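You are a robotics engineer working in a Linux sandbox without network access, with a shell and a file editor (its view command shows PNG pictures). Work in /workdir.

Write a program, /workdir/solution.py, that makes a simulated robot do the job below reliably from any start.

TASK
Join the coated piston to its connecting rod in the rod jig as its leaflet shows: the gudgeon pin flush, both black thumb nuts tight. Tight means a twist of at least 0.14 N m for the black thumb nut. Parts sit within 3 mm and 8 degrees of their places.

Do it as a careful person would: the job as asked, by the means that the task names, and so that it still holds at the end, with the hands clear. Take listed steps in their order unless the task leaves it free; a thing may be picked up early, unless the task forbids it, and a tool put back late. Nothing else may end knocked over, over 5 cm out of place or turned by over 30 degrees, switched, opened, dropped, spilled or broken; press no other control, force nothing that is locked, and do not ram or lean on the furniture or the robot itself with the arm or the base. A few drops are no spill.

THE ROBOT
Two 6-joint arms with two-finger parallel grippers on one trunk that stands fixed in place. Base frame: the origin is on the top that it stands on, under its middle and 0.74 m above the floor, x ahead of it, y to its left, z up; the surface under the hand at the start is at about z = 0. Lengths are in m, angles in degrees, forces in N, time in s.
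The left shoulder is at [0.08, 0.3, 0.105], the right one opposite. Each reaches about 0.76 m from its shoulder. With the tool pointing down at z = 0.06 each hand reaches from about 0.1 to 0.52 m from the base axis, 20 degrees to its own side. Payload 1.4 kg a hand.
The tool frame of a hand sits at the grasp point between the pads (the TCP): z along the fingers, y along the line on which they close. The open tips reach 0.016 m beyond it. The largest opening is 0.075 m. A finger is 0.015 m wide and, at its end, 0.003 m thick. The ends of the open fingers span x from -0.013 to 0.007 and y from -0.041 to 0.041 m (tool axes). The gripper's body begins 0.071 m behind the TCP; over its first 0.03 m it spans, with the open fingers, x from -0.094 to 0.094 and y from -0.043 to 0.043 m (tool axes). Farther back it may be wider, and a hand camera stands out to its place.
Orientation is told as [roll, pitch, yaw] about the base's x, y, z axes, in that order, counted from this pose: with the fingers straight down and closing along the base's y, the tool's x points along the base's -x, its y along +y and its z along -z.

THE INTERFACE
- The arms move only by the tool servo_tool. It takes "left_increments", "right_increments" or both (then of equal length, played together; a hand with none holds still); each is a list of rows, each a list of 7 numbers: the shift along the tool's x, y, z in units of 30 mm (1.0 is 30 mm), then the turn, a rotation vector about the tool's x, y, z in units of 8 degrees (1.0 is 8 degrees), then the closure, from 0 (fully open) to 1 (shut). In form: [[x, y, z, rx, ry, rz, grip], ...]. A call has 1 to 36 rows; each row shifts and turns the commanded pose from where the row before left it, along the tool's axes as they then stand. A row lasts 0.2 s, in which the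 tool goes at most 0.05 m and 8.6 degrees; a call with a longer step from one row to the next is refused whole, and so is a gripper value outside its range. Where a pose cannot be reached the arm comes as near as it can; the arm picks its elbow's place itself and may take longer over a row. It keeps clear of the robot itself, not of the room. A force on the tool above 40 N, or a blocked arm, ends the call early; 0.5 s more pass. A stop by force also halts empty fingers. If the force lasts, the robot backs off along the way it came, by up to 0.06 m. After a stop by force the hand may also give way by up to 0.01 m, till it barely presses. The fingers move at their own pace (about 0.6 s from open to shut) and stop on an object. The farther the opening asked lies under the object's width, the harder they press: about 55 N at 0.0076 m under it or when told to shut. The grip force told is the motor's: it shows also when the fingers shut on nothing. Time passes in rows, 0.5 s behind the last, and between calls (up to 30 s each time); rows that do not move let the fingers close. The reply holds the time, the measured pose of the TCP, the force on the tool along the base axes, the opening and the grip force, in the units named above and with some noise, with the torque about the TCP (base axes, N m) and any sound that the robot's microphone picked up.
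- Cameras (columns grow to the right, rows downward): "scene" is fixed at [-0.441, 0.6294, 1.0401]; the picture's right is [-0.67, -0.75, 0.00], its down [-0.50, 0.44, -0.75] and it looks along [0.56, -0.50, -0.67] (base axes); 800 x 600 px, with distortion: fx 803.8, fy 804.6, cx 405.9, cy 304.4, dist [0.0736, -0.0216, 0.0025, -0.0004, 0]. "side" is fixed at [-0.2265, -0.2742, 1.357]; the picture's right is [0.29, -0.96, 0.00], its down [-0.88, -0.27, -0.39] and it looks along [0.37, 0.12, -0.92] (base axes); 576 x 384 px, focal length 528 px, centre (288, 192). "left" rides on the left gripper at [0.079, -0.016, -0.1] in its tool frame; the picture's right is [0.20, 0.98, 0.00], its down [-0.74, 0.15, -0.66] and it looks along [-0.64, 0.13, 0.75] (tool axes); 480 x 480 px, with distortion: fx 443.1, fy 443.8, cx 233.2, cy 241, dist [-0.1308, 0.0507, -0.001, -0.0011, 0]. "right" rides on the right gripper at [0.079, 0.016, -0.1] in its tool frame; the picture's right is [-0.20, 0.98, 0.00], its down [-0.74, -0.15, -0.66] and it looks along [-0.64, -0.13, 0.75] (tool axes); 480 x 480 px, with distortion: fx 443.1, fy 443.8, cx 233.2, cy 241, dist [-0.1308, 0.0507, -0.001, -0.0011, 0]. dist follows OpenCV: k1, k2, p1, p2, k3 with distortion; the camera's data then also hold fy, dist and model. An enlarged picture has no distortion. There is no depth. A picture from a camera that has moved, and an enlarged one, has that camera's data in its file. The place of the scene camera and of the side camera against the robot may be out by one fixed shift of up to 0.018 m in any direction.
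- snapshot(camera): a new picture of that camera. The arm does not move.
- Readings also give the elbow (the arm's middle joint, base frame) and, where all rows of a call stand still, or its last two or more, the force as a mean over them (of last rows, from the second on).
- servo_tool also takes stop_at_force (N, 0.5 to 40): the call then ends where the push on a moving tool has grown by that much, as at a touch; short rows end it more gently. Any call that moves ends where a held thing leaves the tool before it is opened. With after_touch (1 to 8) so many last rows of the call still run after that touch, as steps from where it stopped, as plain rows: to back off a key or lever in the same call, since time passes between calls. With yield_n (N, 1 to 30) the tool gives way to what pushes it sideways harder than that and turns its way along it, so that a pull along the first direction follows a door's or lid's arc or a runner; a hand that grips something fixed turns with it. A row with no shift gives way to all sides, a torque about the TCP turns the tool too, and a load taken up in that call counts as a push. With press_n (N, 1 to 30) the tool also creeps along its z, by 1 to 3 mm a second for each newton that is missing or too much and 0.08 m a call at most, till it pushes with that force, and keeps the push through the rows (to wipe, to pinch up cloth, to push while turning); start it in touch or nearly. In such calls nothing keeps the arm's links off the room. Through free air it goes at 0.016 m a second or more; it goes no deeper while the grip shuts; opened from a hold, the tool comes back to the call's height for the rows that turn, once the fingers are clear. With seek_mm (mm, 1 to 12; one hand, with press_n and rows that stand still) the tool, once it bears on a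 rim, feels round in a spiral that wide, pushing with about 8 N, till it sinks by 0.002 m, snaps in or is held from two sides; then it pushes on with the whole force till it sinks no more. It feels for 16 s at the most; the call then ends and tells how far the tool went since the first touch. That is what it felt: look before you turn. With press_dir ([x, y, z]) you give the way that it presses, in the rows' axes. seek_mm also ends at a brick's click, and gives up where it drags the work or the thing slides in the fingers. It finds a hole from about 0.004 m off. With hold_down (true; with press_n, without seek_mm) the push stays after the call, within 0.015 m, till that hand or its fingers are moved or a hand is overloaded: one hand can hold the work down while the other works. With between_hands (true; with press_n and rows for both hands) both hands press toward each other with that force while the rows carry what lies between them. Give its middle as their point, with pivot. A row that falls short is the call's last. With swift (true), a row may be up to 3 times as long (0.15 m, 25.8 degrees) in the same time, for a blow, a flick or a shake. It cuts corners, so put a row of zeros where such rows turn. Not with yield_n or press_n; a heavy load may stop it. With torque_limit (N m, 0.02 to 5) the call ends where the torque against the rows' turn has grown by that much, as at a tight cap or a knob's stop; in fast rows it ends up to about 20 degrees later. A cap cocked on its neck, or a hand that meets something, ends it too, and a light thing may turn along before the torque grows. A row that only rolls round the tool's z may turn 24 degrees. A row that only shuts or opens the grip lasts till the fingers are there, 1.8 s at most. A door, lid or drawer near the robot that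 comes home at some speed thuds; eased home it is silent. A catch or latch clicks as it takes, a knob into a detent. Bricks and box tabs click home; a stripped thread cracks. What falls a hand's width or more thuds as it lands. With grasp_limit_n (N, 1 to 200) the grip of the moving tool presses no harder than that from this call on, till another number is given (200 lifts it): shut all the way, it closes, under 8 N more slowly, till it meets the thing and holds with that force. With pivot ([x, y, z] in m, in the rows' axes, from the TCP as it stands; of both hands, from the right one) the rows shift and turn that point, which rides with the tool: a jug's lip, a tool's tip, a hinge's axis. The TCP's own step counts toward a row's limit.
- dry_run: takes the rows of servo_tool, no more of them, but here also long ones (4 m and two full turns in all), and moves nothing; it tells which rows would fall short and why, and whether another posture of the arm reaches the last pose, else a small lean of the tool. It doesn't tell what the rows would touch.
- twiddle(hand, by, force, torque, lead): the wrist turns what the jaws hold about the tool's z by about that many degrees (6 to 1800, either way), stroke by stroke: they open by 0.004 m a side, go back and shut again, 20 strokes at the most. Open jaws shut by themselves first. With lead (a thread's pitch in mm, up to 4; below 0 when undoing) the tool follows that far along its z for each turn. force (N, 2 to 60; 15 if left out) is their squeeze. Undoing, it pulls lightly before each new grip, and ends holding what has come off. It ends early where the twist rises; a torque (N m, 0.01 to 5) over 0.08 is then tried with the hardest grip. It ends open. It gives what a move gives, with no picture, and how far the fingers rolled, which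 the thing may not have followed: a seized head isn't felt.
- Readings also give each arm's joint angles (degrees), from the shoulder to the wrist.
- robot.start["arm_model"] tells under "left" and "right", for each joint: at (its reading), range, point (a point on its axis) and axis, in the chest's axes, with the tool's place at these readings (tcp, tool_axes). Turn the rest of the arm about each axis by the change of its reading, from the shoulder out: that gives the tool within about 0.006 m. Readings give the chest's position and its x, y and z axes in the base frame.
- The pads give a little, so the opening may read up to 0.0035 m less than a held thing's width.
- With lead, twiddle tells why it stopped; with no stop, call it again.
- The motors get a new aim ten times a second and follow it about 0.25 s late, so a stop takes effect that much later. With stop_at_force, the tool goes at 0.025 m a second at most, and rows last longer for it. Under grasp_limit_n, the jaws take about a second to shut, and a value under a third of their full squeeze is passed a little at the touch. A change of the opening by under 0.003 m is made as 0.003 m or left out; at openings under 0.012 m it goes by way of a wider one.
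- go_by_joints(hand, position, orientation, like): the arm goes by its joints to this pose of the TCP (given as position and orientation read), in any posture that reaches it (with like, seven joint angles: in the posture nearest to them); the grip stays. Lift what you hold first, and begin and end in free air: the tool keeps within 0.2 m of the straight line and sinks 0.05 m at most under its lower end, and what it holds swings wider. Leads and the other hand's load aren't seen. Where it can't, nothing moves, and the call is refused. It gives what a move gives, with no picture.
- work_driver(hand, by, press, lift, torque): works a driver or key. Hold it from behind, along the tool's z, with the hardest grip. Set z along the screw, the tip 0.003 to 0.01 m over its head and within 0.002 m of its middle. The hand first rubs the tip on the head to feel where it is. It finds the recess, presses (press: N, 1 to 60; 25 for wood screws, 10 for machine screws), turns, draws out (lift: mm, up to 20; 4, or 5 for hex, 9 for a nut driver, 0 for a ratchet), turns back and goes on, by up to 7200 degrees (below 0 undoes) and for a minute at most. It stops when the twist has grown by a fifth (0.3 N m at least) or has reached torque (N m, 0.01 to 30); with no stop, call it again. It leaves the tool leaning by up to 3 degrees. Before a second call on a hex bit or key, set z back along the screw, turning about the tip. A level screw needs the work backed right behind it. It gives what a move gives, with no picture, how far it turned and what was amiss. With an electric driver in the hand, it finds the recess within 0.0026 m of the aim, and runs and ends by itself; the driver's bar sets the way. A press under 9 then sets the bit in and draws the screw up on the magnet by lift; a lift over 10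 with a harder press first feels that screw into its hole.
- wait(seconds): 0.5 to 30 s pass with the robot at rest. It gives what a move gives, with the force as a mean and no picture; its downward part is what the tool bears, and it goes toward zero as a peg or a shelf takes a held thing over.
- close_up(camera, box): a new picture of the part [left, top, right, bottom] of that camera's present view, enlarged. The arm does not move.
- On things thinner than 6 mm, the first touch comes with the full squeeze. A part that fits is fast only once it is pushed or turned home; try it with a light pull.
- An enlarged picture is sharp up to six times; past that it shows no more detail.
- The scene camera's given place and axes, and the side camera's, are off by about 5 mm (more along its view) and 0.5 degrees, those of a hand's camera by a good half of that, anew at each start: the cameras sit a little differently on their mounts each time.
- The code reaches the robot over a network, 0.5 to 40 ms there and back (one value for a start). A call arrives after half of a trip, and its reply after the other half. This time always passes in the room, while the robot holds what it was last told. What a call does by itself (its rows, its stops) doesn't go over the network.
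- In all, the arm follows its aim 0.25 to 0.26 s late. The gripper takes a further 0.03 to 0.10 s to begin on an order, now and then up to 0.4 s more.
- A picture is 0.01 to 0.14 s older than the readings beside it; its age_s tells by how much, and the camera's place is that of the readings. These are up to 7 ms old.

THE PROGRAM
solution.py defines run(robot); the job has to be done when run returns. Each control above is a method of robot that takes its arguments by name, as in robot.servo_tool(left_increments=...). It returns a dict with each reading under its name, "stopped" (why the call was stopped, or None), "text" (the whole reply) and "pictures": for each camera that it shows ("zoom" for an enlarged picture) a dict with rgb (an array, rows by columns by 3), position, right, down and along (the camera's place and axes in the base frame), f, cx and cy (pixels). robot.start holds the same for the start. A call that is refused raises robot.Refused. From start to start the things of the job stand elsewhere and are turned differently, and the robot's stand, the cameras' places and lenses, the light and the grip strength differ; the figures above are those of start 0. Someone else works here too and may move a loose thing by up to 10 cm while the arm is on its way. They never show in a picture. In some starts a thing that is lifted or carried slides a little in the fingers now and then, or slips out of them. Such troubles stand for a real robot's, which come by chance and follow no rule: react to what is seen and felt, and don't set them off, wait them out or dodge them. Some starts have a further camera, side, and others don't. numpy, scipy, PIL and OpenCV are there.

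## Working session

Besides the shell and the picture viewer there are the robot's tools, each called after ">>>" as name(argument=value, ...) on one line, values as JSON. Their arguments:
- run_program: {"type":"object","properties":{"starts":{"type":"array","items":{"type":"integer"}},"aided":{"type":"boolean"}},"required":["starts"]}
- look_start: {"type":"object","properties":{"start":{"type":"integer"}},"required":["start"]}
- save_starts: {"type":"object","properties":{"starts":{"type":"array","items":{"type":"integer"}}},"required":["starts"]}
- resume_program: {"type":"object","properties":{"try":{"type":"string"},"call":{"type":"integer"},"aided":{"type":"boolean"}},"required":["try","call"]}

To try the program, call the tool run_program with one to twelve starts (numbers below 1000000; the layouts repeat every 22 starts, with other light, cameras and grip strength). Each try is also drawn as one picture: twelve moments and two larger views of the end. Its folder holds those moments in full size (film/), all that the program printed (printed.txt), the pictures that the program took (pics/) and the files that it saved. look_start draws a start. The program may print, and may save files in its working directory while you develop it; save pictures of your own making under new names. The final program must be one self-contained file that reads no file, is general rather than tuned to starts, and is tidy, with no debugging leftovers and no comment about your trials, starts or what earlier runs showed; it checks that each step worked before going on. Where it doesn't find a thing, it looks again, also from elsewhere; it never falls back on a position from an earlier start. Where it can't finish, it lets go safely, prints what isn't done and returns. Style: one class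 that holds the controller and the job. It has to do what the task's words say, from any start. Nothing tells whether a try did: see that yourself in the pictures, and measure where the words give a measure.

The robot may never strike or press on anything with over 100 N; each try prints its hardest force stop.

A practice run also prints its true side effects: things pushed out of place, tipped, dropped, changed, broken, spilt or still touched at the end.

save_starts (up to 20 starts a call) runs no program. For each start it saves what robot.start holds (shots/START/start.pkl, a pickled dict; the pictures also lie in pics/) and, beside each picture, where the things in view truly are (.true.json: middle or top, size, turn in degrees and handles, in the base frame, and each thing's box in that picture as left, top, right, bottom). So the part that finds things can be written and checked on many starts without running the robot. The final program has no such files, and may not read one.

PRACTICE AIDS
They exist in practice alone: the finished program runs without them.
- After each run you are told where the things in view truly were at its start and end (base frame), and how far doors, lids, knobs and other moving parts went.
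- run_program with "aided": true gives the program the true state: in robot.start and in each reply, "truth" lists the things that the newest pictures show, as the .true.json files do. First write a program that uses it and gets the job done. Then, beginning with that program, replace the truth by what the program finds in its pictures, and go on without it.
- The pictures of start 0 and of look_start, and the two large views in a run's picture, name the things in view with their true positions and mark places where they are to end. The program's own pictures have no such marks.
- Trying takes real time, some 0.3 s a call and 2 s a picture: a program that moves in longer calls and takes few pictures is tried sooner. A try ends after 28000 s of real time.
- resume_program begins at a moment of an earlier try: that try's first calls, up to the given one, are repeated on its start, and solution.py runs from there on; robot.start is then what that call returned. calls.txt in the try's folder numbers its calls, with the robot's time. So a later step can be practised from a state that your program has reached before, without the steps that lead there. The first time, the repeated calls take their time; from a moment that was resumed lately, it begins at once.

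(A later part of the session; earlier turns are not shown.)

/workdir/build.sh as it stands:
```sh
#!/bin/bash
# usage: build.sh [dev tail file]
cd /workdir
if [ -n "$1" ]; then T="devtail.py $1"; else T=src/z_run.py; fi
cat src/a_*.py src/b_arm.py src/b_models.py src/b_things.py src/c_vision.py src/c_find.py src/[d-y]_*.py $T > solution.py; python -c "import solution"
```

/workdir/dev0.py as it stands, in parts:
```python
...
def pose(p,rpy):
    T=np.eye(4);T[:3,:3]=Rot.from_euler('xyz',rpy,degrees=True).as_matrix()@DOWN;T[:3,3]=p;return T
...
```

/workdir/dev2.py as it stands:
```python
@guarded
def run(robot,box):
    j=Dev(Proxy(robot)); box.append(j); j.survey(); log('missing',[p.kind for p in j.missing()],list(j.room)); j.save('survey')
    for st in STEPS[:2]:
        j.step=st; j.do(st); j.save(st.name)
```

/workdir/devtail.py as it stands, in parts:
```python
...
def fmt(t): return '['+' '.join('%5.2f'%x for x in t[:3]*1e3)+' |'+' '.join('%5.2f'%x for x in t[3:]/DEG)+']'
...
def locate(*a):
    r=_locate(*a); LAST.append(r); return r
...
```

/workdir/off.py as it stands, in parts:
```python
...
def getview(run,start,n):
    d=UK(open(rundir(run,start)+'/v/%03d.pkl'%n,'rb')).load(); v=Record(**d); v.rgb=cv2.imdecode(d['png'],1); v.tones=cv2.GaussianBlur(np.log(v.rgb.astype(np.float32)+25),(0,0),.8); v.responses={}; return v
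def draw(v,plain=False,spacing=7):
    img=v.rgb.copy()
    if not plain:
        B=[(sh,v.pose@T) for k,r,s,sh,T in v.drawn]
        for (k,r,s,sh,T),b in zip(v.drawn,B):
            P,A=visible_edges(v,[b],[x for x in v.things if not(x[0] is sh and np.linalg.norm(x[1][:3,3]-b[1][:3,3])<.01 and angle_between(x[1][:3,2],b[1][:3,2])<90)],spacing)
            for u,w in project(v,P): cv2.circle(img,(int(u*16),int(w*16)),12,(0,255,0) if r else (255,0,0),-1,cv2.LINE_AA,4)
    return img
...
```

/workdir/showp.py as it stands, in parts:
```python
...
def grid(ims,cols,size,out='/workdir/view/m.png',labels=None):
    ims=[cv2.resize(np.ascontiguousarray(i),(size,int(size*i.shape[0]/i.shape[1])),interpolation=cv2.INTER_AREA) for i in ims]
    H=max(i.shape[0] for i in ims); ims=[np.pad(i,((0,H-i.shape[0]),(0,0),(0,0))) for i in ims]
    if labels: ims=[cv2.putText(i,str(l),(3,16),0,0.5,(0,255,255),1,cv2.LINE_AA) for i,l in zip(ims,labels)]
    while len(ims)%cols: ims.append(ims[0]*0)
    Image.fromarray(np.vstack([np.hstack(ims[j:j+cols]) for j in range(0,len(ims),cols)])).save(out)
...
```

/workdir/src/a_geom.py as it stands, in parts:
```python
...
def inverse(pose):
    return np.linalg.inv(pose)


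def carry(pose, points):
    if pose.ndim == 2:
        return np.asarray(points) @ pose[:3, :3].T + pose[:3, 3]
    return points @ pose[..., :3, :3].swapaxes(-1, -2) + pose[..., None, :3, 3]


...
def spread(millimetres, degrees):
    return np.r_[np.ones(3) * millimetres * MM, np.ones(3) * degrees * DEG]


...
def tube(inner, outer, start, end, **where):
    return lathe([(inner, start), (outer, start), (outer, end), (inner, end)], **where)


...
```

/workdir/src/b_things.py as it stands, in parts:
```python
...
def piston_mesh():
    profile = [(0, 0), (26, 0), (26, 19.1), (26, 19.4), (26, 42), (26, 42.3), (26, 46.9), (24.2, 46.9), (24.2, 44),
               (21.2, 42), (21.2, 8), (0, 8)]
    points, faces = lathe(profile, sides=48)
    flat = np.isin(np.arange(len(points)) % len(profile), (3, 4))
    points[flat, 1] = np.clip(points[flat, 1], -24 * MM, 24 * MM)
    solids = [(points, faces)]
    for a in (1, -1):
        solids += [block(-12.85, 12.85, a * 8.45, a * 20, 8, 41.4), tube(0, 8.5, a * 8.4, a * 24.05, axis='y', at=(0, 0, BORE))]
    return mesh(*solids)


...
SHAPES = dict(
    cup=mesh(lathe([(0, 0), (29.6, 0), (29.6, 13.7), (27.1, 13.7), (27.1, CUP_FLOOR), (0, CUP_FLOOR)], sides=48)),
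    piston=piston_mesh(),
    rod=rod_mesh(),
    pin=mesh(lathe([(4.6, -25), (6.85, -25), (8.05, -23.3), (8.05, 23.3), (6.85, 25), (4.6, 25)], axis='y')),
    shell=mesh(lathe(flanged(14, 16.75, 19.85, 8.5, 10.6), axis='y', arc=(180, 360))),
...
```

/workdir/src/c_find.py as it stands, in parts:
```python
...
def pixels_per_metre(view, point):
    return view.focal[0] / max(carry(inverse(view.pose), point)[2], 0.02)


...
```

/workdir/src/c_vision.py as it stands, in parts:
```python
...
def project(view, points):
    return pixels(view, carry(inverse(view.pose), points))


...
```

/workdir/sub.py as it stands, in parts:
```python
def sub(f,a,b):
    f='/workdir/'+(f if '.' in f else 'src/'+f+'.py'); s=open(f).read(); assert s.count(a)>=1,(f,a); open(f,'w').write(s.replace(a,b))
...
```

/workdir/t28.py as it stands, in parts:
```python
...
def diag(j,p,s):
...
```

View /workdir/view/m.png

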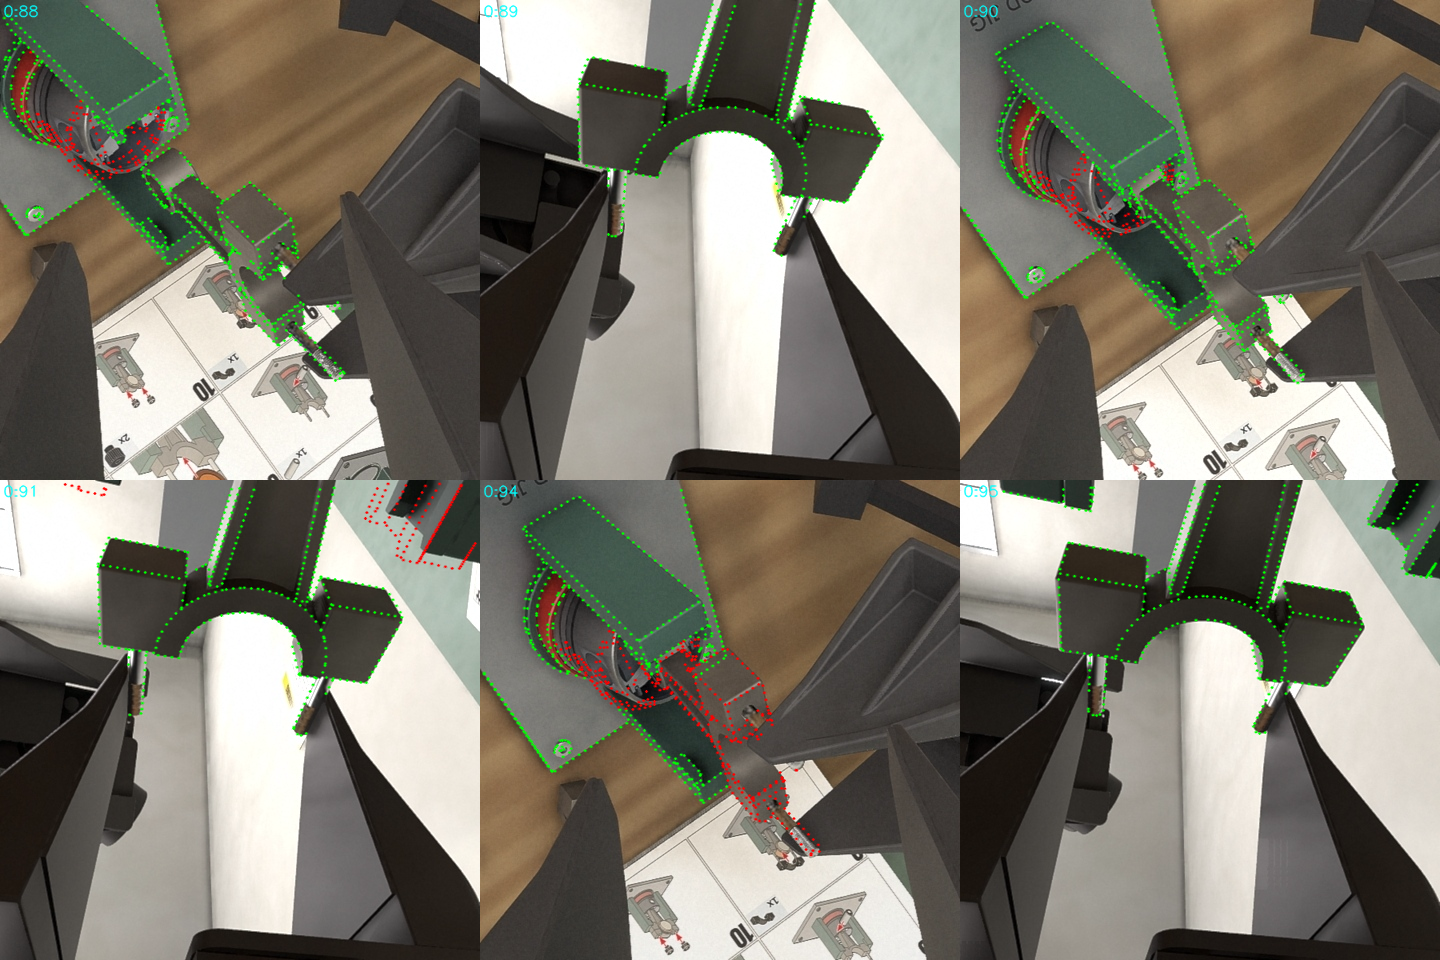

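```bash
cd /workdir && cat showp.py | head -30; grep -n "piston" runs/016_start0/log.txt | cut -c1-150 | head -40; ls *.py
```

```text
import pickle,numpy as np,cv2,sys
from PIL import Image
def grid(ims,cols,size,out='/workdir/view/m.png',labels=None):
    ims=[cv2.resize(np.ascontiguousarray(i),(size,int(size*i.shape[0]/i.shape[1])),interpolation=cv2.INTER_AREA) for i in ims]
    H=max(i.shape[0] for i in ims); ims=[np.pad(i,((0,H-i.shape[0]),(0,0),(0,0))) for i in ims]
    if labels: ims=[cv2.putText(i,str(l),(3,16),0,0.5,(0,255,255),1,cv2.LINE_AA) for i,l in zip(ims,labels)]
    while len(ims)%cols: ims.append(ims[0]*0)
    Image.fromarray(np.vstack([np.hstack(ims[j:j+cols]) for j in range(0,len(ims),cols)])).save(out)
if __name__=='__main__':
    P=pickle.load(open(f'/workdir/runs/{sys.argv[1]}/pics.pkl','rb'))
    if len(sys.argv)==2: print([(i,p['tag'][:4],'Z' if p['zoom'] else '') for i,p in enumerate(P)])
    else:
        ids=[int(a) for a in sys.argv[4:]]; grid([P[i]['pic']['rgb'] for i in ids],int(sys.argv[2]),int(sys.argv[3]),labels=ids)
45:plan piston right 21.5 tilts [15, 15] tcp [-4.01  0.   46.38] z [ 0.26  0.   -0.97] x [-0.97  0.   -0.26] 0.5s
47:  #52 r   piston 0.52/797 9.5
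49:  #53 r   piston 0.54/734 3.2
51:  #54 r   piston 0.56/682 2.5
54:  #55 r   piston 0.56/694 0.6
55:  #56 l [-3.93  0.09 101.59 |-0.56  1.01 -0.17]  jig 0.63/358 4.5 piston 0.48/219 4.3
56:  #57 r [-3.91  2.32 101.43 |-0.42  0.91 -0.05]  jig 0.75/289 2.2 cup 0.69/129 1.6 piston 0.52/685 1.8
58:  #58 l [-0.25  0.59 98.79 |-0.42 -0.06 -0.48]  jig 0.64/312 0.5 piston 0.60/221 2.3
59:  #59 r [ 0.00  0.05 99.11 |-0.50 -0.16 -0.47]  jig 0.75/292 0.7 cup 0.68/129 1.3 piston 0.52/686 1.5
60:  #60 l [-3.69 -0.24 13.27 |-0.53  0.64 -0.20]  jig 0.69/1026 1.0 cup 0.67/131 1.9 piston 0.61/328 1.7
61:  #61 r [-3.81  0.18 13.25 |-0.57  0.71 -0.10]  jig 0.68/924 0.8 cup 0.67/53 0.8 piston 0.47/287 0.4
63:  #62 l [ 0.06  0.21 12.01 |-0.21  0.12  0.03]  jig 0.68/1008 0.5 cup 0.64/165 1.2 piston 0.61/351 1.8
64:  #63 r [ 0.09 -0.42 11.90 |-0.14  0.12 -0.06]  jig 0.65/761 0.9 cup 0.64/77 0.4 piston 0.54/291 0.7
66:  #64 l [ 0.60 -0.02 14.88 |-0.02 -0.32 -0.07]  jig 0.68/1013 0.4 cup 0.67/167 1.7 piston 0.61/329 1.6
67:  #65 r [ 0.53 -0.29 14.70 |-0.07 -0.25 -0.07]  jig 0.67/771 0.8 cup 0.66/73 0.3 piston 0.47/322 0.5
69:  #66 l [-1.32 -0.63 11.94 |-0.55  0.56  0.04]  jig 0.68/1011 0.2 cup 0.67/163 2.1 piston 0.61/348 1.2
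70:  #67 r [-1.34 -0.38 11.96 |-0.45  0.60  0.03]  jig 0.65/745 0.5 cup 0.63/76 0.1 piston 0.56/267 1.1
72:  #68 l [-1.77 -0.32 12.19 |-0.24  0.22 -0.02]  jig 0.70/1026 0.3 cup 0.69/163 2.2 piston 0.59/342 1.3
73:  #69 r [-1.80 -0.24 12.19 |-0.13  0.26 -0.02]  jig 0.65/754 0.2 cup 0.61/68 0.2 piston 0.57/257 0.3
75:  #70 l [-0.13 -0.25 15.15 | 0.18  0.04  0.02]  jig 0.68/1021 0.2 cup 0.70/175 2.1 piston 0.61/337 1.1
76:  #71 r [-0.23  0.39 15.19 | 0.19  0.06  0.07]  jig 0.68/743 0.9 cup 0.62/72 0.4 piston 0.48/318 0.5
79:  #72 l [ 0.29 -0.13 11.80 |-0.01  0.00 -0.17]  jig 0.68/1013 0.5 cup 0.67/163 2.2 piston 0.64/343 0.9
80:  #73 r [ 0.44 -0.62 11.90 |-0.05 -0.06 -0.16]  jig 0.64/768 0.6 cup 0.60/79 0.1 piston 0.52/256 0.2
81:  #74 l [-0.62  0.00  3.98 |-0.46  0.47 -0.01]  jig 0.68/966 0.1 cup 0.62/164 0.4 piston 0.58/260 1.7
82:  #75 r [-0.66 -1.26  3.57 |-0.50  0.64 -0.13]  jig 0.66/755 1.5 cup 0.60/82 0.5 piston 0.46/161 0.1
84:  #76 l [-0.13  0.80 -0.19 |-0.64  0.13  1.76]  jig 0.71/1007 0.1 cup 0.71/141 1.2 piston 0.57/554 4.6
85:  #77 r [-0.30  1.11 -0.25 |-0.44  0.21  1.58]  jig 0.70/967 0.8 cup 0.67/74 0.4 piston 0.52/394 1.8
86:CHECKPOINT piston call 318 t 399.7 cpu 17
camu.py
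dev0.py
dev1.py
dev2.py
dev3.py
dev4.py
dev_r.py
devlib.py
devtail.py
dv.py
e1.py
e2.py
e3.py
kin.py
mont.py
off.py
parts_p.py
plot.py
showp.py
solution.py
sub.py
t1.py
t10.py
t11.py
t12.py
t13.py
t14.py
t15.py
t16.py
t17.py
t18.py
t19.py
t2.py
t20.py
t21.py
t22.py
t23.py
t24.py
t25.py
t26.py
t27.py
t28.py
t29.py
t3.py
t30.py
t31.py
t32.py
t33.py
t34.py
t35.py
t36.py
t37.py
t4.py
t5.py
t6.py
t7.py
t8.py
t9.py
```

```bash
cd /workdir && cat > t38.py <<'E'
from off import *
ims=[]
for run,n,box in((16,55,None),(16,76,None),(16,77,None)):
    v=getview(run,0,n); 
    k=[d for d in v.drawn if d[0]=='piston'][0]; c=project(v,(v.pose@k[4])[:3,3]+[0,0,.025]); r=int(pixels_per_metre(v,(v.pose@k[4])[:3,3])*.042)
    x0,y0=np.clip(c-r,0,480-2*r).astype(int)
    ims.append((v.rgb[y0:y0+2*r,x0:x0+2*r],draw(v,spacing=5)[y0:y0+2*r,x0:x0+2*r]))
grid([cv2.resize(((i[k]/255)**.7*255).astype(np.uint8),(480,480),interpolation=cv2.INTER_CUBIC) for k in(0,1) for i in ims],3,480)
E
python t38.py
```

```text
(no output)
```

View /workdir/view/m.png

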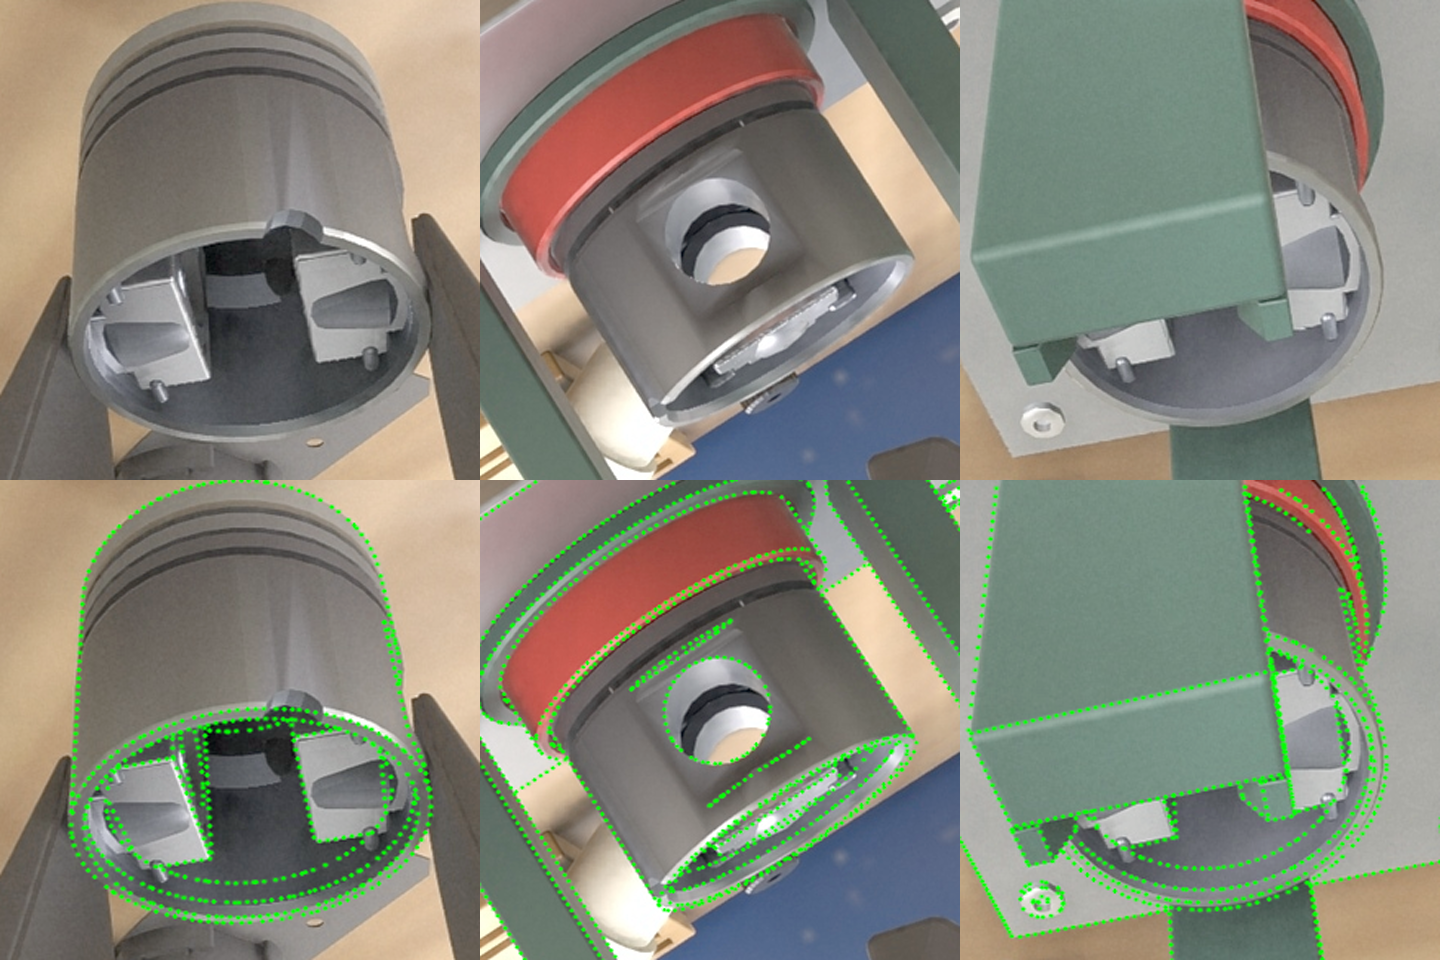

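```bash
cd /workdir && sed -n 154,183p src/a_geom.py && cat > t39.py <<'E'
from off import *
for run,n in ((16,52),(16,55),(16,56),(16,58),(16,60)):
    v=getview(run,0,n); k=[d for d in v.drawn if d[0]=='piston'][0]; T=v.pose@k[4]
    e=carry(inverse(T),v.pose[:3,3]); a0=np.arctan2(e[1],e[0])
    zs=np.arange(0,22,.25); A=a0+np.linspace(-.6,.6,41)
    P=np.array([[26e-3*np.cos(A),26e-3*np.sin(A),A*0+z*1e-3] for z in zs]).transpose(0,2,1)
    px=project(v,carry(T,P.reshape(-1,3))).reshape(len(zs),-1,2).astype(np.float32)
    g=np.median(cv2.remap(v.tones,px,None,cv2.INTER_LINEAR).mean(2),1); d=np.gradient(g)
    pk=[(zs[i],round(d[i]*100)) for i in range(1,len(zs)-1) if abs(d[i])>.012 and abs(d[i])>=abs(d[i-1]) and abs(d[i])>abs(d[i+1])]
    print(n,'elev %.0f'%np.degrees(np.arctan2(e[2],np.hypot(*e[:2]))),[(float(a),b) for a,b in pk])
E
python t39.py
```

```text
def mesh(*solids):
    """Joins solids and lists the edges that can show in a picture: creases and possible outlines."""
    points, faces = np.zeros((0, 3)), np.zeros((0, 3), int)
    for solid_points, solid_faces in solids:
        if np.linalg.det(solid_points[solid_faces]).sum() < 0:
            solid_faces = solid_faces[:, ::-1]
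        points, faces = np.r_[points, solid_points], np.r_[faces, solid_faces + len(points)]
    a, b, c = points[faces].transpose(1, 0, 2)
    normals = np.cross(b - a, c - a)
    areas = np.linalg.norm(normals, axis=1) / 2
    faces, normals, areas = faces[areas > 1e-12], unit(normals[areas > 1e-12]), areas[areas > 1e-12]
    ends = np.sort(np.stack([faces, np.roll(faces, -1, axis=1)], axis=2).reshape(-1, 2), axis=1)
    order = np.lexsort(ends.T)
    shared = np.flatnonzero((ends[order[1:]] == ends[order[:-1]]).all(1))
    edges, sides = ends[order[shared]], np.c_[order[shared], order[shared + 1]] // 3
    bend = np.sum(normals[sides[:, 0]] * normals[sides[:, 1]], axis=1)
    keep = bend < np.cos(1 * DEG)
    low, high = points.min(0), points.max(0)
    return Record(points=points, faces=faces, normals=normals, areas=areas, edges=edges[keep], sides=sides[keep],
                  crease=bend[keep] < np.cos(32 * DEG), middle=(low + high) / 2, clouds={},
                  radius=np.linalg.norm(points - (low + high) / 2, axis=1).max())


def surface_points(shape, spacing):
    """Points spread over a mesh, about a spacing apart, with its corners."""
    rng = np.random.default_rng(0)
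    count = int(6 * shape.areas.sum() / spacing ** 2)
    chosen = shape.faces[rng.choice(len(shape.faces), count, p=shape.areas / shape.areas.sum())]
    points = np.r_[shape.points, np.einsum('ij,ijk->ik', rng.dirichlet([1, 1, 1], count), shape.points[chosen])]
    return points[np.unique(np.round(points / spacing), axis=0, return_index=True)[1]]
52 elev 57 [(6.5, -5), (8.0, 5), (11.5, -4), (16.0, -7), (18.0, 8)]
55 elev 49 [(4.75, -5), (6.5, -8), (8.0, 10), (11.5, -14), (12.5, 7), (15.75, -11), (17.5, 11)]
56 elev 1 [(0.25, 7), (5.0, -2), (6.75, -29), (8.0, 25), (11.75, -28), (12.75, 21), (16.0, -18), (17.75, 15), (18.75, 4), (19.5, 2), (20.25, -3), (21.0, 5)]
58 elev 1 [(0.5, 10), (2.0, 9), (7.0, -2), (8.25, -28), (9.5, 25), (13.25, -28), (14.25, 21), (17.5, -18), (19.0, 15), (20.25, 5), (21.0, 2)]
60 elev 18 [(0.25, 11), (5.5, -2), (6.75, -20), (8.0, 26), (11.75, -21), (12.75, 20), (16.0, -11), (17.5, 15), (18.5, 6), (19.5, 3), (20.25, -3)]
```

```bash
cd /workdir && cat sub.py && cat > ed1.py <<'E'
from sub import *
sub('src/b_things.py','''    profile = [(0, 0), (26, 0), (26, 19.1), (26, 19.4), (26, 42), (26, 42.3), (26, 46.9), (24.2, 46.9), (24.2, 44),
               (21.2, 42), (21.2, 8), (0, 8)]
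''','''    profile = [(0, 0), (26, 0), (26, 18), (26, 21.4), (26, 39), (26, 44), (26, 46.9), (24.2, 46.9), (21.2, 41), (21.2, 8), (0, 8)]
''')
sub('src/b_things.py','''    solids = [(points, faces)]
''','''    solids = [(points, faces)] + [tube(25, 26.02, *groove, sides=48) for groove in ((6.6, 8), (11.6, 12.7), (16, 17.6))]
''')
E
python ed1.py && ./build.sh dev2.py && cat > t40.py <<'E'
from off import *
rng=np.random.default_rng(0)
for run,ns in ((16,(52,55,56,58,60,61,76,77)),(21,(84,88,90,94))):
  for n in ns:
    v=getview(run,0,n); k=[d for d in v.drawn if d[0]=='piston'][0]; T=v.pose@k[4]
    scr=[x for x in v.things if x[0] is not SHAPES['piston']]
    r=locate(v,SHAPES['piston'],T,scr,np.diag(spread(1,1)**2),rng)
    print(run,n,'%.2f -> %.2f/%d'%(k[2],r.score,r.count),fmt(r.twist))
E
python t40.py
```

```text
def sub(f,a,b):
    f='/workdir/'+(f if '.' in f else 'src/'+f+'.py'); s=open(f).read(); assert s.count(a)>=1,(f,a); open(f,'w').write(s.replace(a,b))
def cut(f,a,b,new):
    f='/workdir/'+(f if '.' in f else 'src/'+f+'.py'); s=open(f).read(); i=s.index(a); j=s.index(b,i+1) if b else len(s); open(f,'w').write(s[:i]+new+s[j:])
16 52 0.52 -> 0.60/1036 [ 0.13 -0.23  0.34 |-0.89 -0.31 -0.06]
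16 55 0.56 -> 0.68/943 [ 0.15 -0.17  0.09 |-0.10 -0.10  0.01]
16 56 0.48 -> 0.74/474 [-0.05 -1.06  0.18 |-0.19 -0.57 -0.38]
16 58 0.60 -> 0.71/473 [-0.15 -1.59  1.57 | 0.06 -0.22 -0.21]
16 60 0.61 -> 0.75/602 [ 0.04 -0.52 -0.20 | 0.21  0.04  0.14]
16 61 0.47 -> 0.64/342 [ 1.12  0.03 -1.54 | 0.02  0.26 -0.24]
16 76 0.57 -> 0.66/555 [-0.05  0.09 -0.23 | 0.96  0.17 -0.01]
16 77 0.52 -> 0.61/341 [ 0.48 -0.10 -1.19 | 0.38  0.65  0.16]
21 84 0.29 -> 0.39/260 [ 0.68  0.05  0.41 | 0.06  0.02  0.02]
21 88 0.32 -> 0.39/291 [ 0.44 -0.13  0.14 |-0.00  0.06 -0.05]
21 90 0.28 -> 0.40/269 [ 0.37  0.38  0.21 | 0.24  0.13  0.02]
21 94 0.29 -> 0.41/258 [-0.31  0.44 -0.21 |-0.41 -0.03  0.14]
```

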